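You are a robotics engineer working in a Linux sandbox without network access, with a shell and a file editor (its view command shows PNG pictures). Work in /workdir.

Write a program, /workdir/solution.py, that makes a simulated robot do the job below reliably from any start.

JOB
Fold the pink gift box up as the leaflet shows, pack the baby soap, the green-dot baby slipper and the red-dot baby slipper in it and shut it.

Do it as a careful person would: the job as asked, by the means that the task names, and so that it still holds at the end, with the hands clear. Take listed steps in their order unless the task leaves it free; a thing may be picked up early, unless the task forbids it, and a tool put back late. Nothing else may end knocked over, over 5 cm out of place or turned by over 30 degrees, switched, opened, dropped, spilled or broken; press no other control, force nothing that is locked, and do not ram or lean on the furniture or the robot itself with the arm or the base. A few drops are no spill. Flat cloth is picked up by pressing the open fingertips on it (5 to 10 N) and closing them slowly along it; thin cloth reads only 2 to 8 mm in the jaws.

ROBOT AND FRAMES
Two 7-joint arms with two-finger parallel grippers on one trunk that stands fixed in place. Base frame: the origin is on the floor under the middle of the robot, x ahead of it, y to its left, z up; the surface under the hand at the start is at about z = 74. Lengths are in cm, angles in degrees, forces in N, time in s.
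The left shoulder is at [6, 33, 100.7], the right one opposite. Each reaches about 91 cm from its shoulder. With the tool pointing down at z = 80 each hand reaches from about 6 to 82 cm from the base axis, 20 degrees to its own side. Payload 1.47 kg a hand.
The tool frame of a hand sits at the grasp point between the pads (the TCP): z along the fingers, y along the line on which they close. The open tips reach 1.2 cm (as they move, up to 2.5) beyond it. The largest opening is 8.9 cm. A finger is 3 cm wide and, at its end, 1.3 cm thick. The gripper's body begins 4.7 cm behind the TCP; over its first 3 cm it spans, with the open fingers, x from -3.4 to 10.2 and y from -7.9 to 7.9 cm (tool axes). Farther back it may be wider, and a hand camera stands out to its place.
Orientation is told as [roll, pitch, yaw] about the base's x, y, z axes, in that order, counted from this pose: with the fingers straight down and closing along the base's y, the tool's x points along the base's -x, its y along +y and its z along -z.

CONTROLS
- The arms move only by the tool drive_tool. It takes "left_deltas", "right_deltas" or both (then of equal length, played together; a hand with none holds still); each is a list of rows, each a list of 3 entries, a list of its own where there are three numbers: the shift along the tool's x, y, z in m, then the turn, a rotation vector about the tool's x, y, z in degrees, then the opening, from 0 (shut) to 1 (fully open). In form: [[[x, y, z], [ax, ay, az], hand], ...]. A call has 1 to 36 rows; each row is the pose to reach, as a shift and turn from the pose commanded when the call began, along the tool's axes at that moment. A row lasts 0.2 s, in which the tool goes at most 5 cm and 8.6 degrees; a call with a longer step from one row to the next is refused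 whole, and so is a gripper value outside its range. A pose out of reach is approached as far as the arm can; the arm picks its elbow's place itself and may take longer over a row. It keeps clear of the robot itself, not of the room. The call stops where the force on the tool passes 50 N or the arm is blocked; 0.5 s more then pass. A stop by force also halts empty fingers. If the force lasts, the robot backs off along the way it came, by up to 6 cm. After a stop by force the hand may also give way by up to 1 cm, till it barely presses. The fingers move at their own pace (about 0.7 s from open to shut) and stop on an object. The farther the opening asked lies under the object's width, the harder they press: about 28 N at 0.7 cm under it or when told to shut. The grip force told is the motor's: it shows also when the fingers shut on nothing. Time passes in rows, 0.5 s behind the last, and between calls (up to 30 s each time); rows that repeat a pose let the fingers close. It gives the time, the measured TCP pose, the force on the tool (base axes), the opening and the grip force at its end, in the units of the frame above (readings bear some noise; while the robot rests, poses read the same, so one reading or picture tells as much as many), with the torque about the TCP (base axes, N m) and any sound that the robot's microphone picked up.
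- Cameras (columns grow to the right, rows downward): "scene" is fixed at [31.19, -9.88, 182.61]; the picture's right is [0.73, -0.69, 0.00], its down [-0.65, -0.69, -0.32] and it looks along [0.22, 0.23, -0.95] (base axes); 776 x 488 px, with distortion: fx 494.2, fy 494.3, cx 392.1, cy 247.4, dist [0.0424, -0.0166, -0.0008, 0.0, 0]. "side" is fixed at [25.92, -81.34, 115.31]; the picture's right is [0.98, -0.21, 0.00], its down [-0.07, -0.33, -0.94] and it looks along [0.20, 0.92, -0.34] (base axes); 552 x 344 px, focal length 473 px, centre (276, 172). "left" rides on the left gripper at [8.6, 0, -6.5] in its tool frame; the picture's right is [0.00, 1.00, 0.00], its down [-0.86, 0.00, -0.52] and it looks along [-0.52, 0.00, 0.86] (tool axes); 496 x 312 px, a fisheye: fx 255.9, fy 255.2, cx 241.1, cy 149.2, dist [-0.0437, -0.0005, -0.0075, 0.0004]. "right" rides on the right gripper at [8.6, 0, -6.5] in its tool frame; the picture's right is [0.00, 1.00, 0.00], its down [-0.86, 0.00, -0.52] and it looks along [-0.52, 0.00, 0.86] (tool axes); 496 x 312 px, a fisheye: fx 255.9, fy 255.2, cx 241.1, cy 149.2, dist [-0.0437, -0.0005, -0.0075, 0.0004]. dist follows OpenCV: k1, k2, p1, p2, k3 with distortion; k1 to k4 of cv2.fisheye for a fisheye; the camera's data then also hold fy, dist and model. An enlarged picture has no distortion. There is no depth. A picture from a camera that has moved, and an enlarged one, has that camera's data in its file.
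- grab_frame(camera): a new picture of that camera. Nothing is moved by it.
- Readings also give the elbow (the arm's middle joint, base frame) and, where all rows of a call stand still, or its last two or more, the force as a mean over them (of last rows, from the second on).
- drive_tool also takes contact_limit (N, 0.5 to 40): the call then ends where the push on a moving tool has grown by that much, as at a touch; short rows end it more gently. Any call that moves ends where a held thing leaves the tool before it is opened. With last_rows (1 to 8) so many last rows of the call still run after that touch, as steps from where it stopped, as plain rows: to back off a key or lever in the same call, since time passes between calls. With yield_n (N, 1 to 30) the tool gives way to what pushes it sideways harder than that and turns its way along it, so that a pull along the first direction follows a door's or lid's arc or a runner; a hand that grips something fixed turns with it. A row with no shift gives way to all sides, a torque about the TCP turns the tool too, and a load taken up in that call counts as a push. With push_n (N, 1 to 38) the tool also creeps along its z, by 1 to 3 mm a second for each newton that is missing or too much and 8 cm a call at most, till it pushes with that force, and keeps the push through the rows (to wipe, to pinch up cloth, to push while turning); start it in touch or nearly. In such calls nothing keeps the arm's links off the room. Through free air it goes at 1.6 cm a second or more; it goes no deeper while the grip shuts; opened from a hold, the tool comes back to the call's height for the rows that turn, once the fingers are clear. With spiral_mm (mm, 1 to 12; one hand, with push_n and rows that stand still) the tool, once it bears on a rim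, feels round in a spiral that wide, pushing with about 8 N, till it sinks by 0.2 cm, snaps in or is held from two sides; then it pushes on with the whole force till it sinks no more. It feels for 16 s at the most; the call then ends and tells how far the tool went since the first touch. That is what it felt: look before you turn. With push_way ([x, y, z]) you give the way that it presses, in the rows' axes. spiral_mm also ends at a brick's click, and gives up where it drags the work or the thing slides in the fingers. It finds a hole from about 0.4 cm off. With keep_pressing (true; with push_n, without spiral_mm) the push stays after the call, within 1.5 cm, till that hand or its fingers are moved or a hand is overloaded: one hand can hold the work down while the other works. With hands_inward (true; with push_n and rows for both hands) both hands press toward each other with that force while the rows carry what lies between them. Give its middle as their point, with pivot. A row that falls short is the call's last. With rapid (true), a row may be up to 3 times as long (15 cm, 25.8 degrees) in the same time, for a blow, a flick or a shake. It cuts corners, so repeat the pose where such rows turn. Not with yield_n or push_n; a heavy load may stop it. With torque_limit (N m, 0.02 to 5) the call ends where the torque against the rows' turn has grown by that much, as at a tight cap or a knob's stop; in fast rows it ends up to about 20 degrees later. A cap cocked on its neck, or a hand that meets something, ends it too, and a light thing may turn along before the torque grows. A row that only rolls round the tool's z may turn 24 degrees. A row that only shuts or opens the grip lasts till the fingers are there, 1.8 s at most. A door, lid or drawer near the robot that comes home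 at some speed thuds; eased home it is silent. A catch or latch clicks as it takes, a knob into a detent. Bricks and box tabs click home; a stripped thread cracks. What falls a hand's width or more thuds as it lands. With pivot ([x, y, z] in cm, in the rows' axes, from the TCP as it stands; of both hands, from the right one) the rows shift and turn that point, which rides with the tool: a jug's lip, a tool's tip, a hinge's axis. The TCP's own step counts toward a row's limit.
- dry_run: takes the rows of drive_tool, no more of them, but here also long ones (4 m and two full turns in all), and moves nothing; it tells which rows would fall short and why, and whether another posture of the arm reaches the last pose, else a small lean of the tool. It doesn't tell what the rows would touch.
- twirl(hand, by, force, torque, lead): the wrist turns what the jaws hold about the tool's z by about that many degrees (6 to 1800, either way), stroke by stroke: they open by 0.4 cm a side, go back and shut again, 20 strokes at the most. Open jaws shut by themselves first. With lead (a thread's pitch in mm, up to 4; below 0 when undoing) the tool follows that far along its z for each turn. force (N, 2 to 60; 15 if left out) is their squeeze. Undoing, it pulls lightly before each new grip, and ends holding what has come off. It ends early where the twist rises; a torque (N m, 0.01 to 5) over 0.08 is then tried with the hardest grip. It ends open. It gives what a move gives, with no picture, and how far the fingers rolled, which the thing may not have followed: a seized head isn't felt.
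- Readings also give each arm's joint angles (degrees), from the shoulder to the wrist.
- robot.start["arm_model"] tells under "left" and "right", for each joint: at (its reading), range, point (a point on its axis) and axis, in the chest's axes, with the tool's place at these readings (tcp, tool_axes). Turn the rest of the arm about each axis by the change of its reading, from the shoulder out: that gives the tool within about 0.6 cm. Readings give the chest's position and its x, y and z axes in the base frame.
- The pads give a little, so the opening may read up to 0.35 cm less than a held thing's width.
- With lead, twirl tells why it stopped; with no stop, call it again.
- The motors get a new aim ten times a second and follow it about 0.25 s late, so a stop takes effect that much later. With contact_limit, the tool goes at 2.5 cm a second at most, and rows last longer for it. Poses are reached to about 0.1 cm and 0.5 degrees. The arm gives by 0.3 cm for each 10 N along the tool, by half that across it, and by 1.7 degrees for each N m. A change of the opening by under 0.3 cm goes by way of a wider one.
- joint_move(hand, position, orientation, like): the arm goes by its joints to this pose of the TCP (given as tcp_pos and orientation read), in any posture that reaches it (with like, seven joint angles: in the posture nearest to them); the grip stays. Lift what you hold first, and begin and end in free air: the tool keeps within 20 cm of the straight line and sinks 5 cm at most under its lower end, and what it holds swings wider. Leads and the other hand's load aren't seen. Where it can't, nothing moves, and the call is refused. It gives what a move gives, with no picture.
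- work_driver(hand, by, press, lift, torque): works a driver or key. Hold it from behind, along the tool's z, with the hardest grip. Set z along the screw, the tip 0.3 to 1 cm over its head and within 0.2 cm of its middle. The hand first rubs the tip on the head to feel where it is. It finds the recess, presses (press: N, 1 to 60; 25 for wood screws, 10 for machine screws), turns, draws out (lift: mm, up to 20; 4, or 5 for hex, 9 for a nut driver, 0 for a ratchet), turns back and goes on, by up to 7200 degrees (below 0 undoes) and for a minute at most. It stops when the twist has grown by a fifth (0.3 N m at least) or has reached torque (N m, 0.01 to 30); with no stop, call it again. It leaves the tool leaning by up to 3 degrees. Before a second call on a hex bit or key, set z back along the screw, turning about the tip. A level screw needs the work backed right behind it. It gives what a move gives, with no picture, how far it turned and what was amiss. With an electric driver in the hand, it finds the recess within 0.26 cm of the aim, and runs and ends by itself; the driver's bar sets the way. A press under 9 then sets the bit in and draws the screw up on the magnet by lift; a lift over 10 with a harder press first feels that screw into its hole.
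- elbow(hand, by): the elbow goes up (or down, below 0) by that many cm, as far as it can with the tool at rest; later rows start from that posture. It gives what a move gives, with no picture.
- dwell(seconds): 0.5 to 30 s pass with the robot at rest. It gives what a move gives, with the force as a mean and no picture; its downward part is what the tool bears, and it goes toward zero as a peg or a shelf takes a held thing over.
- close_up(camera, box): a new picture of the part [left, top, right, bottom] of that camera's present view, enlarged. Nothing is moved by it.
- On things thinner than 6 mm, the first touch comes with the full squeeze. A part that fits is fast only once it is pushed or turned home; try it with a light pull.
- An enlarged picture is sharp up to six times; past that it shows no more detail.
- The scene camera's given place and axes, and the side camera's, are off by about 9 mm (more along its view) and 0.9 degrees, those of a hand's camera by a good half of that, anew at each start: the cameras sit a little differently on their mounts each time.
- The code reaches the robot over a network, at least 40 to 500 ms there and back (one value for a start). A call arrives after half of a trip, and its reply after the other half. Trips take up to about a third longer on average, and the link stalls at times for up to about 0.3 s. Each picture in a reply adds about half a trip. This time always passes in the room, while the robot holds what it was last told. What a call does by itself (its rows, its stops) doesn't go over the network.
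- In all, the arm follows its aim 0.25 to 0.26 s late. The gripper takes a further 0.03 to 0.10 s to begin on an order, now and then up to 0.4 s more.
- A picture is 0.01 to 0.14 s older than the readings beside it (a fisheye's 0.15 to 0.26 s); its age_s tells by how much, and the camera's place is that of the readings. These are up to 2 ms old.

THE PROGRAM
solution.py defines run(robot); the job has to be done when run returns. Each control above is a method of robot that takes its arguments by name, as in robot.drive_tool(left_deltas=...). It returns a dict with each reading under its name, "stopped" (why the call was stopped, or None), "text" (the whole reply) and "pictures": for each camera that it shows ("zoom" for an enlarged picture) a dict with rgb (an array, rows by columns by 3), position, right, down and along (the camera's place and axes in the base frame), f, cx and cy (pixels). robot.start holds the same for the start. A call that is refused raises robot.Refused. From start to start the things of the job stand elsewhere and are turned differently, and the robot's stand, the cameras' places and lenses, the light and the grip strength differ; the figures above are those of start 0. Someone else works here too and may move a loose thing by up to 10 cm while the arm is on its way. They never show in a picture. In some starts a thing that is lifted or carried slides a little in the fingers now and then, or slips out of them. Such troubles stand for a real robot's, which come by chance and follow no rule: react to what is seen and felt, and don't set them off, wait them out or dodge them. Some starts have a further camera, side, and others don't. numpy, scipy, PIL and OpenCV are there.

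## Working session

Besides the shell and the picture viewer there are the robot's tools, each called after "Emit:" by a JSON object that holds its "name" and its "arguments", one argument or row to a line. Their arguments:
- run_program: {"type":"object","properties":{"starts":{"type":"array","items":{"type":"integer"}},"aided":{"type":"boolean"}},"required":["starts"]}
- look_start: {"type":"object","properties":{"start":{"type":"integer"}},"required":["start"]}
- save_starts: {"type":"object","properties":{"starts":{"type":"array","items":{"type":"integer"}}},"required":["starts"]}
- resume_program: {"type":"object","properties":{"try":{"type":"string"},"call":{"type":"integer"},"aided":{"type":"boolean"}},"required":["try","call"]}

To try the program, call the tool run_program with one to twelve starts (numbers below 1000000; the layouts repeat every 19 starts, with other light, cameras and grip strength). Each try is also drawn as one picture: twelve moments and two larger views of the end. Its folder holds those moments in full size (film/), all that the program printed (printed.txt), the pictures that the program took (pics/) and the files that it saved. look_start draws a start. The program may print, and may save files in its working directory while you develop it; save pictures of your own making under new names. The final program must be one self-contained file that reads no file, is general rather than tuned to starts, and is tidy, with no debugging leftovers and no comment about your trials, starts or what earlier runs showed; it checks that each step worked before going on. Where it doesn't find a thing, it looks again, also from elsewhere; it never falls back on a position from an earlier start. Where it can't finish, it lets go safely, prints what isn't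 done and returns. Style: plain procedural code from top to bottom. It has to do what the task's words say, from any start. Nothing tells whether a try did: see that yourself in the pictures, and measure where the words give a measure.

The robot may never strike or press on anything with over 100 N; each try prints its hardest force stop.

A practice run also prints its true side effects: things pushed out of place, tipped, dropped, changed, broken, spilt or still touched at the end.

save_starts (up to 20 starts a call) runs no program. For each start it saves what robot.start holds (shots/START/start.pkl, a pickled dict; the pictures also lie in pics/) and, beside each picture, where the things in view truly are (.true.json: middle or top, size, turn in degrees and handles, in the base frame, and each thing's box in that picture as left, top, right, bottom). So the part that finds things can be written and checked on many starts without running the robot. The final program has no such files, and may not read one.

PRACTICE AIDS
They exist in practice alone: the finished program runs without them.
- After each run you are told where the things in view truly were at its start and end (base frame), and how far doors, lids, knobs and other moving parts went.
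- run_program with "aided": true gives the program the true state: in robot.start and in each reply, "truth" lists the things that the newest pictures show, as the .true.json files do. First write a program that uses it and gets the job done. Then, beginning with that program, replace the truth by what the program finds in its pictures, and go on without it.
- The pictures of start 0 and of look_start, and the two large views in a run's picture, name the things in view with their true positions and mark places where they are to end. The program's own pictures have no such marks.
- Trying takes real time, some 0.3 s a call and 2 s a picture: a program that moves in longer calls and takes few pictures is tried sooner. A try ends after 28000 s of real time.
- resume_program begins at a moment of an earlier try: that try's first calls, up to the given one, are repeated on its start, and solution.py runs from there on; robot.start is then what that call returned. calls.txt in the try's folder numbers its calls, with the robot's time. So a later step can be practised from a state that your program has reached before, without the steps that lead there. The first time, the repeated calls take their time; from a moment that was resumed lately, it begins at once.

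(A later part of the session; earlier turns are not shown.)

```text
truly, parts that move: pink gift box lid turns from 90 (shut) to 0 (open) degrees: -0 at the start, -1.4 to 91 on the way, 90.9 at the end; pink gift box back wall turns from 90 (shut) to 0 (open) degrees: -0 at the start, -0 to 147.3 on the way, 91.3 at the end; pink gift box right lid wing turns from 90 (shut) to 0 (open) degrees: 0 at the start, 0 to 140 on the way, 89 at the end; pink gift box tuck flap turns from 90 (shut) to 0 (open) degrees: -0 at the start, -0 to 112.9 on the way, 88.6 at the end; pink gift box right back ear turns from 90 (shut) to 0 (open) degrees: 0 at the start, -26.6 to 140.1 on the way, 89.6 at the end; pink gift box left inner wall turns from 90 (shut) to 0 (open) degrees: 0 at the start, -1.5 to 108.3 on the way, 89.4 at the end; pink gift box left lid wing turns from 90 (shut) to 0 (open) degrees: 0 at the start, -0.3 to 147 on the way, 89 at the end; pink gift box left back ear turns from 90 (shut) to 0 (open) degrees: 0 at the start, -26.6 to 141.6 on the way, 89.6 at the end
The box is folded, packed and shut.

start 151: the program ran to its end; ended at 585 s after 239 calls; force stops 0; side effects: none; picture: runs/079_start151/film.png
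truly, at the start (base frame, cm): pink gift box middle [41.9, 11.7, 74.1], turned -77.0 degrees; baby soap middle [59.7, 35.9, 75.2], turned -25.0 degrees; pink gift box inside top [42.3, 11.8, 74.3], turned -77.0 degrees; green-dot baby slipper middle [47.3, 39.6, 75.6], turned -163.0 degrees; red-dot baby slipper middle [40.7, -23.5, 75.6], turned -109.0 degrees; pink gift box right inner wall middle [46.6, -8.3, 74.1], turned to 0.0 degrees (shut 90.0, open 0.0); pink gift box right wall top middle [45.8, -5.1, 74.1], turned to 0.0 degrees (shut 90.0, open 0.0); pink gift box right outer wall middle [45.1, -1.8, 74.1], turned to 0.0 degrees (shut 90.0, open 0.0); pink gift box right back ear middle [53.8, 0.9, 74.1], turned to 0.0 degrees (shut 90.0, open 0.0); pink gift box right front ear middle [36.1, -3.2, 74.1], turned to -0.0 degrees (shut 90.0, open 0.0); pink gift box right lid wing middle [62.5, 4.3, 74.1], turned to 0.0 degrees (shut 90.0, open 0.0); pink gift box left inner wall middle [37.2, 31.8, 74.1], turned to 0.0 degrees (shut 90.0, open 0.0); pink gift box left wall top middle [37.9, 28.6, 74.1], turned to 0.0 degrees (shut 90.0, open 0.0); pink gift box left back ear middle [47.7, 26.7, 74.1], turned to 0.0 degrees (shut 90.0, open 0.0); pink gift box back wall middle [50.9, 13.8, 74.1], turned to -0.0 degrees (shut 90.0, open 0.0); pink gift box left outer wall middle [38.7, 25.3, 74.1], turned to 0.0 degrees (shut 90.0, open 0.0)
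truly, at the end (base frame, cm): pink gift box middle [46.9, 9.6, 74.1], turned -90.0 degrees; baby soap middle [61.9, 38.6, 75.2], turned -30.0 degrees; pink gift box inside top [47.3, 9.6, 74.3], turned -90.0 degrees; green-dot baby slipper middle [47.8, 43.5, 75.6], turned -91.0 degrees; red-dot baby slipper middle [40.7, -23.5, 75.6], turned -109.0 degrees; pink gift box right lid wing middle [53.0, -2.4, 86.4], turned to -0.1 degrees (shut 90.0, open 0.0); pink gift box left inner wall middle [46.8, 22.0, 81.4], turned to 66.3 degrees (shut 90.0, open 0.0); pink gift box left lid wing middle [53.0, 21.6, 86.4], turned to -0.3 degrees (shut 90.0, open 0.0); pink gift box lid middle [53.0, 9.6, 86.2], turned to 0.3 degrees (shut 90.0, open 0.0); pink gift box tuck flap middle [53.0, 9.6, 94.9], turned to -0.0 degrees (shut 90.0, open 0.0); pink gift box left wall top middle [46.8, 24.3, 79.2], turned to 25.4 degrees (shut 90.0, open 0.0); pink gift box right wall top middle [46.9, -0.9, 80.3], turned to 87.5 degrees (shut 90.0, open 0.0); pink gift box left front ear middle [43.2, 20.4, 77.3], turned to 83.7 degrees (shut 90.0, open 0.0); pink gift box right back ear middle [50.3, -0.9, 77.1], turned to 89.5 degrees (shut 90.0, open 0.0); pink gift box left outer wall middle [46.8, 22.4, 76.5], turned to 51.1 degrees (shut 90.0, open 0.0); pink gift box left back ear middle [50.3, 20.3, 77.1], turned to 86.8 degrees (shut 90.0, open 0.0)
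truly, parts that move: pink gift box right inner wall turns from 90 (shut) to 0 (open) degrees: 0 at the start, 0 to 109.3 on the way, 91.9 at the end; pink gift box right wall top turns from 90 (shut) to 0 (open) degrees: 0 at the start, -0.2 to 92.8 on the way, 87.5 at the end; pink gift box right outer wall turns from 90 (shut) to 0 (open) degrees: 0 at the start, 0 to 90.4 on the way, 89.5 at the end; pink gift box right back ear turns from 90 (shut) to 0 (open) degrees: 0 at the start, -24 to 139.3 on the way, 89.5 at the end; pink gift box right front ear turns from 90 (shut) to 0 (open) degrees: -0 at the start, -22.2 to 142.8 on the way, 89.5 at the end; pink gift box right lid wing turns from 90 (shut) to 0 (open) degrees: 0 at the start, -0.8 to 1.5 on the way, -0.1 at the end; pink gift box left inner wall turns from 90 (shut) to 0 (open) degrees: 0 at the start, -1.5 to 116 on the way, 66.3 at the end; pink gift box left wall top turns from 90 (shut) to 0 (open) degrees: 0 at the start, -1.4 to 97.3 on the way, 25.4 at the end
Stopped, as an inner wall did not roll over. Not done: fold the box; pack the baby soap; pack the green-dot baby slipper; pack the red-dot baby slipper; shut the box.
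```

```bash
cd /workdir/dev; ls; wc -l core.py see.py plan.py carry.py fold.py pack.py main.py; python3 t27.py 079
```

```text
aid.py
carry.py
core.py
ed.py
fake.py
fold.py
geo.py
lay.py
lg.sh
main.py
mk.py
model.py
o2.txt
off.py
old
pack.py
plan.py
rl.sh
see.py
show.py
sim.py
t10.py
t11.py
t12.py
t13.py
t14.py
t15.py
t16.py
t17.py
t18.py
t19.py
t20.py
t21.py
t22.py
t23.py
t24.py
t25.py
t26.py
t27.py
t28.py
t29.py
t30.py
t31.py
t8.py
util.py
x1.py
  264 core.py
  232 see.py
  133 plan.py
  127 carry.py
  335 fold.py
  174 pack.py
   16 main.py
 1281 total
133 1  (10.42,1.89|-2,-1,8 w0.99) (10.42,1.87|3,-4,22) (10.41,1.73|3,-6,29) *2 T(10.2,6.90|15) T(10.1,6.88|19) back=89 front=86 Rinner=91 Rtop=88
133 -1  (10.48,1.78|2,-1,4 w0.92) (10.46,1.65|5,-8,25) (10.48,1.44|-0,-0,26) (10.48,0.91|1,-1,27) *2 T(10.1,6.85|21) back=89 front=86 Linner=92 Ltop=88
135 1  (10.35,1.85|-1,0,5 w0.93) (10.34,1.77|4,-8,21) (10.37,1.61|1,1,22) *2 T(10.0,6.93|12) T(10.0,6.88|18) T(10.0,6.90|18) back=89 front=85 Rinner=96 Rtop=84
135 -1  (10.55,1.86|2,-0,8 w0.93) (10.54,1.72|5,-7,26) *2 T(10.1,6.83|18) T(10.1,6.85|16) T(10.1,6.80|23) back=89 front=86 Linner=86 Ltop=93
136 1  (10.45,1.72|-1,0,0 w0.93) (10.34,1.69|5,-6,19) (10.35,1.66|1,1,20) (10.33,1.25|3,-1,25) (10.34,0.83|0,-0,25) (10.33,0.79|2,-1,34) T(9.8,7.22|15) T(9.6,7.17|17) T(9.4,7.10|19) T(9.3,7.07|21) T(9.2,7.03|29) T(9.1,6.98|33) 
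137 1  (10.70,1.91|5,-2,11 w0.9) (10.69,1.82|10,-8,27) (10.71,1.78|2,-2,30) *2 T(10.1,6.77|13) T(10.1,6.73|17) T(10.1,6.67|20) back=87 front=85 Rinner=91 Rtop=88
137 -1  (10.31,1.86|-2,0,6 w0.91) (10.30,1.84|2,-6,28) (10.33,1.73|2,-5,33) *2 T(10.1,6.88|19) back=86 front=86 Linner=94 Ltop=85
139 1  (10.59,1.81|4,0,7 w0.92) (10.58,1.69|10,-5,21) (10.61,1.53|4,-1,21) *2 T(10.1,6.77|16) T(10.1,6.72|20) back=90 front=84 Rinner=96 Rtop=83
139 -1  (10.31,1.81|-3,-2,7 w0.96) (10.30,1.51|-2,-6,19) *2 T(10.2,6.91|15) T(10.2,6.91|18) T(10.1,6.87|25) T(10.2,6.90|16) T(10.2,6.86|24) T(10.2,6.92|15) T(10.1,6.88|28) T(10.3,6.88|13) T(10.2,6.87|30) back=90 front=85 Linner=92 Ltop=88
142 1  (10.39,1.91|1,-1,6 w0.92) (10.40,1.80|6,-6,23) (10.41,1.68|2,-1,24) *2 T(10.1,6.91|16) T(10.1,6.90|17) T(10.1,6.88|20) back=89 front=84 Rinner=95 Rtop=84
142 -1  (10.42,1.86|0,-0,8 w0.91) (10.38,1.58|3,-6,23) *2 T(10.0,6.80|22) back=89 front=85 Linner=88 Ltop=92
144 1  (10.45,1.91|1,0,7 w0.94) (10.42,1.89|8,-7,24) (10.43,1.84|2,1,27) (10.43,1.75|3,-2,34) *2 T(10.1,6.87|18) T(10.1,6.88|18) T(10.1,6.87|21) back=90 front=85 Rinner=91 Rtop=88
144 -1  (10.44,1.88|0,-1,13 w0.95) (10.45,1.74|0,-7,31) *2 T(10.2,6.88|17) T(10.2,6.89|18) T(10.2,6.85|23) back=89 front=86 Linner=88 Ltop=92
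147 1  (10.53,1.85|2,-1,8 w0.94) (10.50,1.70|5,-7,24) *2 T(10.1,6.90|15) T(10.1,6.87|17) T(10.1,6.85|19) back=87 front=85 Rinner=89 Rtop=91
147 -1  (10.50,1.84|2,-1,9 w0.94) (10.49,1.70|5,-9,26) *2 T(10.1,6.84|16) T(10.1,6.80|20) back=87 front=86 Linner=89 Ltop=92
148 1  (10.49,1.81|2,-2,8 w0.94) (10.48,1.79|6,-9,27) (10.46,1.76|2,-1,30) (10.46,1.72|1,-1,33) (10.45,1.67|-0,-1,35) *2 T(10.1,6.91|17) T(10.1,6.93|17) T(10.1,6.90|20) back=87 front=84 Rinner=94 Rtop=85
148 -1  (10.41,1.85|-0,-1,8 w0.92) (10.39,1.83|5,-8,30) (10.43,1.74|2,-2,31) (10.43,1.70|0,-0,32) *2 T(10.1,6.84|20) back=86 front=85 Linner=91 Ltop=88
150 1  (10.34,1.90|-1,1,6 w0.93) (10.33,1.73|4,-4,19) *2 T(10.0,6.90|18) T(10.0,6.86|20) back=90 front=86 Rinner=93 Rtop=87
150 -1  (10.51,1.87|2,-2,9 w0.93) (10.50,1.74|4,-7,26) *2 T(10.1,6.91|14) T(10.1,6.84|19) back=90 front=86 Linner=89 Ltop=90
151 1  (10.44,1.87|1,-1,6 w0.97) (10.44,1.84|6,-5,22) (10.43,1.77|3,-1,27) (10.43,1.69|3,-3,32) *2 T(10.0,6.86|17) T(10.0,6.86|19) back=90 front=86 Rinner=92 Rtop=88
151 -1  
```

```bash
cd /workdir/dev; cat core.py fold.py
```

```text
import re
from collections import namedtuple
from contextlib import suppress
from functools import partial
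from itertools import permutations
from types import SimpleNamespace

import cv2
import numpy as np
from scipy.optimize import least_squares
from scipy.spatial.transform import Rotation

Pose = namedtuple("Pose", "p R width")
HANDS = ("left", "right")
SHOULDERS = {"left": (6, 33), "right": (6, -33)}
UP = np.array([0.0, 0.0, 1.0])
DOWN = np.diag([-1.0, 1.0, -1.0])
OPEN, GRIP = 8.9, 1.8
CARD = 0.28
WALL, FLAP, LID = 6.09, 12.67, 11.96
FLOOR_X, FLOOR_Y = 10.83, 6.15
RIM = WALL + CARD / 2
S = SimpleNamespace(robot=None, read={}, aim={}, table=74.0, box=None, places={}, edge=None, wall=None, room=None, clicks=0, tint={}, mount={hand: np.zeros(6) for hand in HANDS})


class Trouble(Exception):
    """A step of the job did not work."""


def vec(*values):
    return np.array(values, float)


def cs(degrees):
    return np.cos(np.radians(degrees)), np.sin(np.radians(degrees))


def turn(axis, degrees):
    axis = np.asarray(axis, float)
    return Rotation.from_rotvec(axis / np.linalg.norm(axis) * np.radians(degrees)).as_matrix()


def axes(camera, lean=0.0, toward=0.0):
    """Tool axes: fingers down, camera at a bearing, then the wrist leant toward another bearing."""
    c, s = cs(camera)
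    return turn((-cs(toward)[1], cs(toward)[0], 0), lean) @ np.array([[c, s, 0], [s, -c, 0], [0, 0, -1.0]])


def reach(width):
    """How far the fingertips stand out beyond the TCP at an opening."""
    return 1.25 + 5.5 * (np.sqrt(1 - (width / 11.15 - 0.1487) ** 2) - 0.7644)


def tip_at(point, R, width=0.0, finger=0):
    """Pose with the middle of the tips, or the inner tip edge of one finger (+1 or -1), at a point."""
    return Pose(np.asarray(point, float) - R @ vec(0, finger * width / 2, reach(width)), R, width)


TIP_SHAPE = np.array([(side * (1.1 + 0.45 * cs(a)[0]), y, 0.45 * (cs(a)[1] - 1)) for side in (-1, 1) for y in (0, 0.62)
                      for a in range(0, 91, 15)] + [(side * 0.6, 1.33, -0.8) for side in (-1, 1)])


def touching(point, normal, R, width=0.0, fingers=(-1, 1)):
    """Pose at which the fingertips just touch a face, given by a point on it and its outward normal."""
    shape = np.concatenate([TIP_SHAPE * (1, f, 1) + (0, f * width / 2, reach(width)) for f in fingers]) @ R.T
    depth = -shape @ np.asarray(normal, float)
    weight = np.exp((depth - depth.max()) / 0.2)
    spot = weight @ shape / weight.sum()
    spot -= np.asarray(normal, float) * (depth.max() + spot @ normal)
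    return Pose(np.asarray(point, float) - spot, R, width)


def shifted(pose, x=0.0, y=0.0, z=0.0):
    return Pose(pose.p + (x, y, z), pose.R, pose.width)


def mirrored(pose, side):
    """The pose as it is for side +1, or its mirror image across the box's middle for side -1."""
    return Pose(pose.p * (side, 1, 1), np.diag([side, 1, 1.0]) @ pose.R @ np.diag([1.0, side, 1]), pose.width)


def on_box(pose):
    """A pose given in the box's frame, in the base frame."""
    R = turn(UP, S.box[2])
    return Pose(vec(S.box[0], S.box[1], S.table) + R @ pose.p, R @ pose.R, pose.width)


def in_box(place):
    """A place on the table, in the box's frame."""
    return (*(turn(UP, -S.box[2])[:2, :2] @ np.subtract(place[:2], S.box[:2])), wrapped(place[2] - S.box[2]))


def note(reply):
    if "time" in reply:
        S.read = {key: value for key, value in S.read.items() if "mean force" not in key}
        S.read.update({key: value for key, value in reply.items() if key != "pictures"})
    S.clicks += str(reply.get("heard", "")).count("click")
    return reply


def measured(hand):
    R = Rotation.from_euler("xyz", S.read[hand + "_orientation"], degrees=True).as_matrix() @ DOWN
    return Pose(vec(*S.read[hand + "_tcp_pos"]), R, S.read[hand + "_width"])


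def force(hand):
    return vec(*S.read.get(hand + "_mean force", S.read[hand + "_contact_force"]))


def angle_between(a, b):
    return np.degrees(Rotation.from_matrix(a.T @ b).magnitude())


def blend(a, b, share):
    rotation = Rotation.from_matrix(a.R.T @ b.R).as_rotvec()
    return Pose(a.p + (b.p - a.p) * share, a.R @ Rotation.from_rotvec(rotation * share).as_matrix(), b.width)


def drive(ways, step=3.5, swing=7.5, rest=0, **options):
    """Lead the hands through lists of poses in the base frame, by at most step cm and swing degrees a row."""
    rows = {hand: [] for hand in ways}
    here = {hand: S.aim[hand] for hand in ways}
    for i in range(max(len(way) for way in ways.values())):
        there = {hand: way[min(i, len(way) - 1)] for hand, way in ways.items()}
        count = max(max(np.linalg.norm(there[h].p - here[h].p) / step, angle_between(here[h].R, there[h].R) / swing) for h in ways)
        count = max(1, int(np.ceil(count - 1e-6)))
        for hand in ways:
            rows[hand] += [blend(here[hand], there[hand], (k + 1) / count) for k in range(count)]
        here = there
    rows = {hand: way + way[-1:] * rest for hand, way in rows.items()}
    total = len(next(iter(rows.values())))
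    for part in np.array_split(np.arange(total), -(-total // 36)):
        deltas = {}
        for hand in ways:
            p, R, _ = S.aim[hand]
            deltas[hand + "_deltas"] = [[(R.T @ (row.p - p) / 100).tolist(), Rotation.from_matrix(R.T @ row.R).as_rotvec(degrees=True).tolist(),
                                         float(np.clip(row.width / OPEN, 0, 1))] for row in (rows[hand][i] for i in part)]
        reply = note(S.robot.drive_tool(**deltas, **options))
        short = [key for key in reply if "out of reach" in key]
        for hand in HANDS:
            if hand in ways:
                S.aim[hand] = rows[hand][part[-1]]
            if (reply["stopped"] and (hand in ways or hand in reply["stopped"])) or any(key.startswith(hand) for key in short):
                S.aim[hand] = measured(hand)._replace(width=S.aim[hand].width)
        if "left the tool" in str(reply["stopped"]) and all(S.aim[hand].width != GRIP for hand in ways):
            row = part[0] + int(re.search(r"row (\d+)", reply["stopped"])[1]) - 1
            return drive({hand: way[min(row, total - 1):] for hand, way in rows.items()}, step, swing, **options)
        if reply["stopped"] or short:
            return reply["stopped"] or reply[short[0]]
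    return None


def move(hand, poses, **options):
    """Lead one hand through poses given in the box's frame."""
    go(hand, [on_box(pose) for pose in ([poses] if isinstance(poses, Pose) else poses)], **options)


def wrapped(degrees):
    return (degrees + 180) % 360 - 180


def bearing_of(vector):
    return np.degrees(np.arctan2(vector[1], vector[0]))


def outward(hand, point):
    """The bearing from the hand's shoulder to a point."""
    return bearing_of(np.asarray(point)[:2] - SHOULDERS[hand])


def glide(hand, pose, **options):
    """Go straight to a pose in the base frame, turning the way round that the wrist allows."""
    here = S.aim[hand]
    start, end = (outward(hand, p) + wrapped(bearing_of(R[:, 0]) - outward(hand, p)) for p, R, _ in (here, pose))
    unturned = pose._replace(R=turn(UP, start - end) @ pose.R)
    way = [blend(here, unturned, share) for share in np.linspace(0, 1, 2 + int(abs(end - start) / 60))[1:]]
    go(hand, [row._replace(R=turn(UP, (end - start) * (i + 1) / len(way)) @ row.R) for i, row in enumerate(way)], **options)


def arm_chain(hand, joints):
    """The tool's place and axes, and a point on and the direction of each joint's axis."""
    model = S.robot.start["arm_model"][hand]
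    R, t, points, directions = np.eye(3), vec(*S.read["chest position"]), [], []
    for axis, point, change in zip(model["axis"], model["point"], np.asarray(joints) - model["at"]):
        points.append(R @ point + t)
        directions.append(R @ axis)
        step = turn(axis, change)
        R, t = R @ step, t + R @ (point - step @ point)
    return R @ model["tcp"] + t, R @ np.array(model["tool_axes"]).T, np.array(points), np.array(directions)


def posture(hand, pose):
    """Joint angles that reach a pose with the elbow up. Where the left elbow lies far back, it is drawn in from the wall."""
    side = 1 if hand == "right" else -1
    wrist = pose.p - 22 * pose.R[:, 2] - vec(*SHOULDERS[hand], 0)
    limits = vec(170, 112, 170, 178, 170, 172, 170)
    found = []
    for roll in (0, 110, -110):
        joints = vec(side * np.degrees(np.arctan2(wrist[1], wrist[0])), 0, 0, 90, 0, 80, roll)
        for i in range(50):
            p, R, points, directions = arm_chain(hand, joints)
            error = np.r_[pose.p - p, 20 * Rotation.from_matrix(pose.R @ R.T).as_rotvec()]
            J = np.r_[np.cross(directions, p - points).T, 20 * directions.T]
            change = np.degrees(J.T @ np.linalg.solve(J @ J.T + 0.5 * np.eye(6), error))
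            if i < 42:
                free = np.linalg.svd(J)[2][-1]
                inward = np.clip(-2.5 * joints[1] - 30, 0, 25) if hand == "left" else 0
                change -= 0.3 * free * (free[2] * (joints[2] - inward) + 0.15 * free[4] * joints[4])
            joints = np.clip(joints + change * min(1, 15 / (np.abs(change).max() + 1e-9)), -limits, limits)
        found.append((100 * np.linalg.norm(error) + np.abs(joints) @ (0, 0, 1, 0, 0.2, 0, 0.1), joints))
    return min(found, key=lambda entry: entry[0])[1]


def hand_of(side):
    return "right" if side > 0 else "left"


def rise(hand, height, width):
    """Set the fingers, then go straight up till the TCP is so high above the table or the arm is stretched."""
    here = S.aim[hand]._replace(width=width)
    drive({hand: [here] * 3 + [shifted(here, z=max(0, S.table + height - here.p[2]))]})


def draw_elbow_in():
    """Raise the left elbow if it hangs out toward the wall."""
    if S.read["left_elbow"][1] > 40:
        note(S.robot.elbow(hand="left", by=10))


def wait(seconds):
    note(S.robot.dwell(seconds=seconds))


def swing_to(hand, pose):
    """Go by the joints to a pose in the base frame, with the elbow up."""
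    angles = Rotation.from_matrix(pose.R @ DOWN.T).as_euler("xyz", degrees=True)
    reply = note(S.robot.joint_move(hand=hand, position=pose.p.tolist(), orientation=angles.tolist(), like=posture(hand, pose).tolist()))
    S.aim[hand] = (measured(hand) if reply["stopped"] else pose)._replace(width=S.aim[hand].width)
    if reply["stopped"]:
        raise Trouble(f"the {hand} arm was stopped: {reply['stopped']}")


def go(hand, poses, **options):
    """Lead one hand through poses given in the base frame."""
    stopped = drive({hand: poses}, **options)
    if stopped:
        raise Trouble(f"the {hand} hand was stopped: {stopped}")


def bear_down(hand, newtons, first, until=lambda: False):
    """Press straight down from where the hand touches, without pulling sideways."""
    target = shifted(S.aim[hand], z=-first)
    for _ in range(9):
        go(hand, [target], step=0.3, rest=2)
        push = force(hand)
        if abs(push[2] - newtons) < 2.5 or until():
            return
        target = shifted(target, push[0] / 18, push[1] / 18, np.clip((push[2] - newtons) / 20, -0.5, 0.5))


def press(hand, pose, newtons):
    """Come down on the card at a touching pose in the base frame and press on it."""
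    go(hand, [shifted(pose, z=1.0), shifted(pose, z=0.2)], step=1.5)
    bear_down(hand, newtons, 0.2 + newtons / 30)


def work(side, poses, **options):
    """Lead the hand of one side through poses that are given for the right-hand side of the box."""
    move(hand_of(side), [mirrored(pose, side) for pose in poses], **options)


def box_force(hand):
    return turn(UP, S.box[2]).T @ force(hand)


def holds_card(hand):
    return 0.14 < S.read[hand + "_width"] < 0.7


def swing(side, pose):
    swing_to(hand_of(side), on_box(mirrored(pose, side)))


def step_aside(side):
    """Draw the hand back beside the box and bring its arm into the plain posture."""
    hand, plain = hand_of(side), on_box(mirrored(tip_at((22, -2, 17), axes(30, 15, 0)), side))
    here = S.aim[hand]
    go(hand, [here._replace(p=plain.p + 6 * (here.R - plain.R)[:, 2])])
    swing_to(hand, plain)
    go(hand, [plain])


def bears_on_card(hand, seconds):
    """Keep still while a crease sets, and feel whether the panel pushes back."""
    wait(seconds)
    return np.linalg.norm(force(hand)) > 0.35


def crease(side, panel, approach, push, seconds, retreat):
    """Push a panel so far over that it springs back to about a right angle."""
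    for _ in range(2):
        work(side, approach, step=2.5)
        work(side, push, step=0.9)
        felt = bears_on_card(hand_of(side), seconds)
        work(side, retreat, step=1.8)
        if felt:
            return
    raise Trouble(f"the {panel} could not be folded")


def on_arc(hinge, outward, radius, angle):
    """A point of a panel that is folded up by an angle, and the normal of its lower face."""
    c, s = cs(angle)
    outward = np.asarray(outward, float)
    return vec(*hinge, CARD / 2) + radius * (c * outward + s * UP), s * outward - c * UP


def on_front_edge(angle, low, push):
    """The outer finger of the open hand at the blank's front edge, as that swings up about the back crease."""
    point = on_arc((6, FLOOR_Y), (0, -1, 0), 2 * FLOOR_Y + WALL, angle)[0]
    return tip_at(point + vec(0, push, -low), axes(0, 2.5, -90), OPEN, 1)


def prise_front(newtons):
    """Lift the flat front edge by the grip of a finger's pad that is pressed against it."""
    move("right", on_front_edge(0, -1.5, -0.7))
    for low in np.arange(CARD / 2, 0.7, 0.06):
        move("right", on_front_edge(0, low, -0.7), step=0.5, rest=3)
        if force("right")[2] > 1.5:
            break
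    depth = 0.4
    for _ in range(5):
        move("right", on_front_edge(0, low, depth), step=0.25, rest=2)
        push = box_force("right")
        missing = newtons + push[1] + 0.3 * push[2]
        if missing < 0.8:
            break
        depth += min(missing / 9, 0.6)
    way, angle = [], 0.0
    while angle < 35:
        angle += min(0.19 + angle / 8, 2.2)
        way.append(on_front_edge(angle, low + depth * cs(angle)[1], depth * cs(angle)[0]))
    move("right", way)
    move("right", [shifted(pose, y=-0.5) for pose in way[-3:-10:-3]] + [shifted(way[-9], y=-2.5)], step=2)


def pinch_front(tilt=0.0, width=0.0):
    """Pose that grips the upright front wall while the floor is tilted up about the back crease."""
    crease = on_arc((6, FLOOR_Y), (0, -1, 0), 2 * FLOOR_Y, tilt)[0]
    return tip_at(crease + 3.0 * UP, axes(0), width)


BACK_HOLD = touching((-3, 11, CARD), UP, axes(90, 28, 90), OPEN)
FLAP_HOLD = touching((-21.8, 0, CARD), UP, axes(180, 15, 180), OPEN)


def hold_blank():
    """Hold the flat blank down by its back wall."""
    swing_to("left", Pose(vec(45, 24, S.table + 26), on_box(BACK_HOLD).R, OPEN))
    swing_to("right", Pose(vec(40, -18, S.table + 26), on_box(on_front_edge(0, 0, 0)).R, OPEN))
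    move("left", [shifted(BACK_HOLD, y=-5, z=9), shifted(BACK_HOLD, z=3)])
    move("right", on_front_edge(0, -14, -1.5))
    press("left", on_box(BACK_HOLD), 18)
    if not blank_is_there(["right"]):
        raise Trouble("the blank is not where it was")


def grip_front_wall():
    """Lift the front edge, so that the floor swings up about the back crease, and pinch the front wall."""
    for newtons in (6, 8, 10):
        move("right", on_front_edge(0, -14, -1.5))
        prise_front(newtons)
        move("right", [on_front_edge(0, -0.3, -0.7), on_front_edge(0, -0.3, 0.3)], step=2)
        move("right", [on_front_edge(angle, 1.4, push) for angle, push in ((6, 0.8), (12, 0.8), (18, 0.7), (24, 0.6), (30, 0.5))], step=0.5)
        move("right", [on_front_edge(angle, 0.3 + angle / 30, 0.3) for angle in (36, 42, 48, 54, 60, 65)] + [pinch_front(76, OPEN)], step=0.9)
        move("right", [pinch_front(76, width) for width in (5, 2.5, 0)], rest=4)
        if holds_card("right"):
            return
        move("right", [pinch_front(76, OPEN)] * 4 + [shifted(pinch_front(76, OPEN), y=-14, z=4)])
    raise Trouble("the front wall could not be lifted")


def lift_walls(station):
    """Fold the floor up against the held back wall, then set it down at the station with both long walls raised."""
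    move("right", [pinch_front(tilt) for tilt in (82, 88, 93, 97)], step=1.2, rest=6)
    move("right", [pinch_front(tilt) for tilt in range(90, 49, -5)], step=1.2)
    move("left", [shifted(BACK_HOLD, z=0.5), shifted(BACK_HOLD, y=-2, z=5), shifted(BACK_HOLD, x=-12, y=-3, z=18), shifted(FLAP_HOLD, y=6, z=20)], step=2.5)
    move("right", [pinch_front(tilt) for tilt in range(45, 4, -5)], step=1.2)
    S.box = station
    move("right", [pinch_front(5), pinch_front(0)], step=1.2, swing=2.5, rest=2)
    if not holds_card("right"):
        raise Trouble("the front wall slipped out of the fingers")


def on_front(angle):
    """The open hand's outer finger against the outer face of the front wall."""
    point, normal = on_arc((-5, -FLOOR_Y), (0, -1, 0), 4.8, angle)
    return tip_at(point + normal * CARD / 2, axes(0, 10, -90), OPEN, 1)


def on_back(angle, x, radius, lean, toward):
    """Shut fingers on the outer face of the back wall or of the lid, which stand at an angle."""
    point, normal = on_arc((x, FLOOR_Y), (0, 1, 0), radius, angle)
    return touching(point + normal * CARD / 2, normal, axes(90, lean, toward))


BACK_WAY = [on_back(*stage) for stage in (
    (29, 11.8, 13.5, 62, 22), (42, 11.8, 13, 62, 22), (55, 11.5, 12.5, 60, 20), (68, 10.5, 12, 56, 20), (80, 9, 12, 52, 20), (92, 8, 11, 46, 20),
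    (104, 7, 10, 40, 22), (116, 6, 9, 34, 26), (128, 5, 8, 28, 32), (139, 4, 7.5, 23, 40), (151, 3, 7.2, 19, 45))]


def crease_walls():
    """Bend the front and the back wall so far over that they spring back to upright."""
    move("left", shifted(FLAP_HOLD, z=4))
    press("left", on_box(FLAP_HOLD), 20)
    move("right", [pinch_front(0, width) for width in (3, 6, OPEN)] + [shifted(pinch_front(0, OPEN), y=-1.5)], step=2.5)
    crease(1, "front wall", [shifted(on_front(55), y=-2.5)], [on_front(angle) for angle in np.linspace(58, 157, 10)], 6,
           [on_front(angle) for angle in (135, 120, 100, 80)] + [shifted(on_front(70), y=-1.5, z=z) for z in (0, 9)])
    crease(1, "back wall", [tip_at((22, 3, 16), axes(60, 30, 0)), shifted(BACK_WAY[0], x=7, z=4), shifted(BACK_WAY[0], x=6)], BACK_WAY, 6,
           BACK_WAY[-2:2:-1] + [shifted(BACK_WAY[3], x=7, y=1)])
    step_aside(1)


def front_grip(width=0.0, lift=0.0):
    return tip_at((5.5, -FLOOR_Y, 3.4 + lift), axes(0, 10, 0), width)


def hold_front(side):
    """Pinch the upright front wall, which holds the box and sets it square."""
    work(side, [shifted(front_grip(5, 11), x=2), front_grip(5, 5), front_grip(5)], step=2.5)
    work(side, [front_grip(width) for width in (3, 1.5, 0)], rest=3)
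    work(side, [front_grip(0, -0.2)], rest=2)
    if not holds_card(hand_of(side)):
        raise Trouble("the front wall is not between the fingers")


def leave_front(side):
    work(side, [front_grip(width) for width in (2, 5, 5)] + [front_grip(5, 5), shifted(front_grip(5, 12), x=2)], step=3)
    step_aside(side)


def lid_grip(width=0.0, back=0.0, y=0.0, z=0.0):
    R = axes(0, 50, 0)
    return tip_at(vec(7.7, FLOOR_Y - 0.15 + y, 14.1 + z) - back * R[:, 2], R)._replace(width=width)


def hold_lid(side):
    """Pinch the lid at its upper corner, which keeps the back wall upright."""
    work(side, [lid_grip(OPEN, 13, 1.7), lid_grip(OPEN, 0, 1.7)], step=2.5)
    work(side, [lid_grip(width, 0, width * 0.2) for width in (7, 5, 3.5, 2, 1, 0)], step=0.25, rest=3)
    work(side, [lid_grip(z=-0.3)], rest=2)
    if not holds_card(hand_of(side)):
        raise Trouble("the lid is not between the fingers")


def leave_lid(side):
    work(side, [lid_grip(width) for width in (2, 5, 5)] + [lid_grip(5, 12, 0.5), shifted(lid_grip(5, 12), y=-4)], step=3)
    step_aside(side)


def on_ear(angle, end):
    """Shut fingers on the outer face of the ear of the back (+1) or front (-1) wall."""
    if end > 0:
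        wall, height = 84, 1.9
        R = axes(*(np.interp(angle, (20, 60, 90, 120, 140), values) for values in ((105, 92, 70, 70, 70), (52, 47, 42, 42, 42), (-40, -40, -35, -15, -10))))
    else:
        wall, height, R = 90, 2.4, axes(-50, 30, 0)
    c, s = cs(angle)
    tilt = turn((1, 0, 0), end * (wall - 90))
    normal = tilt @ vec(s, end * c, 0)
    point = vec(10.5, end * FLOOR_Y, 0) + tilt @ vec(4.5 * c, -end * 4.5 * s, height + 2.2 * s * np.radians(wall - 90))
    return touching(point + normal * CARD / 2, normal, R)


def fold_ears(side):
    """Push the two ears of one side so far in that they spring back to a right angle."""
    for end in (1, -1):
        start = on_ear(-28 if end > 0 else -22, end)
        crease(side, "ear", [shifted(start, x=5, z=4), shifted(start, x=4), start], [on_ear(angle, end) for angle in np.linspace(-10, 141, 14)], 4,
               [on_ear(angle, end) for angle in (120, 100, 80, 60)] + [shifted(on_ear(60, end), x=7, z=4)])
    step_aside(side)


def across_wall(out):
    """Fingers that close across the side wall, with the wrist leant outward and clear of the lid."""
    return turn((0, 1, 0), out) @ axes(90, 22, -90)


def on_flap_edge(angle, depth, out=18, width=0.0):
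    """The back of the inner finger against the free edge of the side flap."""
    R = across_wall(out)
    point = on_arc((FLOOR_X, -3.0), (1, 0, 0), FLAP - depth, angle)[0]
    return tip_at(point + R @ vec(0, 1.33, 2.2), R, width, -1)


def tipped(pose, angle):
    """A pose that rides with the box as its far end is tipped up about the crease at the near end."""
    R, crease = turn((0, 1, 0), angle), vec(FLOOR_X, 0, 0)
    return Pose(crease + R @ (pose.p - crease), R @ pose.R, pose.width)


def raise_side(side):
    """Tip the box, so that a finger gets under the edge of the side flap, and swing that flap upright."""
    hand, holder = hand_of(side), hand_of(-side)
    swing(side, shifted(on_flap_edge(13, -1.2), z=11))
    for newtons in (3.5, 4.5, 5.5):
        work(side, [shifted(on_flap_edge(13, -1.2), z=5), on_flap_edge(13, -1.2)])
        work(-side, [tipped(front_grip(), 6.5)], swing=1.5, rest=2)
        depth = 0.0
        for _ in range(6):
            work(side, [on_flap_edge(13, depth)], step=0.3, rest=2)
            missing = newtons - side * box_force(hand)[0]
            if missing < 0.8:
                break
            depth += min(missing / 9, 0.4)
        drive({holder: [on_box(mirrored(tipped(front_grip(0, -0.2), angle), -side)) for angle in (4.4, 2.2, 0)],
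               hand: [on_box(mirrored(on_flap_edge(angle, depth + 0.1), side)) for angle in (15, 17, 19)]}, step=0.3)
        work(side, [on_flap_edge(26, depth + 0.2)] + [on_flap_edge(angle, depth + 0.3, out) for angle, out in ((34, 18), (42, 18), (52, 18), (65, 15), (80, 10), (93, 10))], step=0.6)
        felt = bears_on_card(hand, 3)
        work(side, [on_flap_edge(75, 0.6, 12), on_flap_edge(55, 0.3), on_flap_edge(42, -1.5), shifted(on_flap_edge(42, -1.5), x=1, z=8)], step=2)
        if felt:
            return step_aside(side)
    raise Trouble("a side wall could not be raised")


def on_inner_wall(angle, width, out):
    """The inner finger on the inner wall, which is rolled over from upright by an angle."""
    c, s = cs(angle)
    hinge = vec(FLOOR_X, -2.6, RIM) + 0.68 * vec(-cs(angle / 2)[1], 0, cs(angle / 2)[0])
    normal = vec(c, 0, s)
    return touching(hinge + 4.4 * vec(-s, 0, c) + normal * CARD / 2, normal, across_wall(out), width, (-1,))


def astride(width, z, out=0):
    """One finger on each side of the double wall."""
    return tip_at((FLOOR_X + CARD / 2 - max(width, 0.96) / 2, -1.7, z), across_wall(out), width)


def roll_side(side):
    """Roll the inner wall over the ears, squeeze it upright low down and press its tabs into the slots."""
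    hand, clicks = hand_of(side), S.clicks + 2
    swing(side, shifted(on_flap_edge(40, -1.5), x=2, z=8))
    work(side, [shifted(on_flap_edge(40, -1.5), x=1, z=6), on_flap_edge(40, -1.0)])
    work(side, [on_flap_edge(*stage) for stage in ((46, 0.4), (55, 0.6, 18, 1), (65, 0.7, 15, 3), (78, 0.7, 10, 5), (92, 0.7, 10, 7.2))], step=0.8)
    work(side, [on_inner_wall(*stage) for stage in ((30, 7.2, 10), (65, 7.2, 10), (90, 7.2, 10), (105, 6.6, 10), (120, 5.9, 8), (135, 4.8, 5))], step=0.7)
    work(side, [astride(5.2, 3.4, 3), astride(5.4, 2.6)], step=0.5)
    work(side, [astride(width, np.interp(width, (1, 2.4, 3.6, 5.2), (1.6, 1.72, 1.87, 2.5))) for width in np.arange(5.2, 0, -0.4)] + [astride(0, 1.6)], rest=4)
    if not 0.45 < S.read[hand + "_width"] < 1.4:
        raise Trouble("an inner wall did not roll over")
    bear_down(hand, 36, 0.8, lambda: S.clicks >= clicks)
    eased = blend(S.aim[hand], measured(hand), 0.9)
    go(hand, [eased._replace(width=width) for width in (0, 1.8)], step=0.6, rest=4)
    top = touching((10.25, -3.0, RIM + 0.27), UP, across_wall(0))
    work(side, [astride(0, z)._replace(width=3.5) for z in (2.2, 8.5)] + [shifted(top, z=1.6)], step=2, rest=2)
    press(hand, on_box(mirrored(top, side)), 21)
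    if S.clicks < clicks:
        bear_down(hand, 34, 0.3, lambda: S.clicks >= clicks)
    work(side, [shifted(top, z=2), shifted(top, x=5, z=3), tip_at((23, -1, 10), axes(90))])
    step_aside(side)
    if S.clicks < clicks - 1:
        raise Trouble("the tabs of an inner wall did not click into their slots")


def fold_box():
    draw_elbow_in()
    survey(first=True)
    station = plan_station()
    for _ in range(4):
        lay_out(station)
        try:
            hold_blank()
            grip_front_wall()
            break
        except Trouble as trouble:
            print(f"Trying again, as {trouble}.")
            let_go()
            survey()
    else:
        raise Trouble("the first fold could not be made")
    lift_walls(station)
    crease_walls()
    hold_front(1)
    move("left", [shifted(FLAP_HOLD, z=0.5), shifted(FLAP_HOLD, y=-4, z=11)], step=2.5)
    step_aside(-1)
    fold_ears(-1)
    hold_front(-1)
    leave_front(1)
    fold_ears(1)
    raise_side(1)
    hold_front(1)
    leave_front(-1)
    raise_side(-1)
    hold_lid(-1)
    leave_front(1)
    roll_side(1)
    hold_lid(1)
    leave_lid(-1)
    roll_side(-1)
    leave_lid(1)
```

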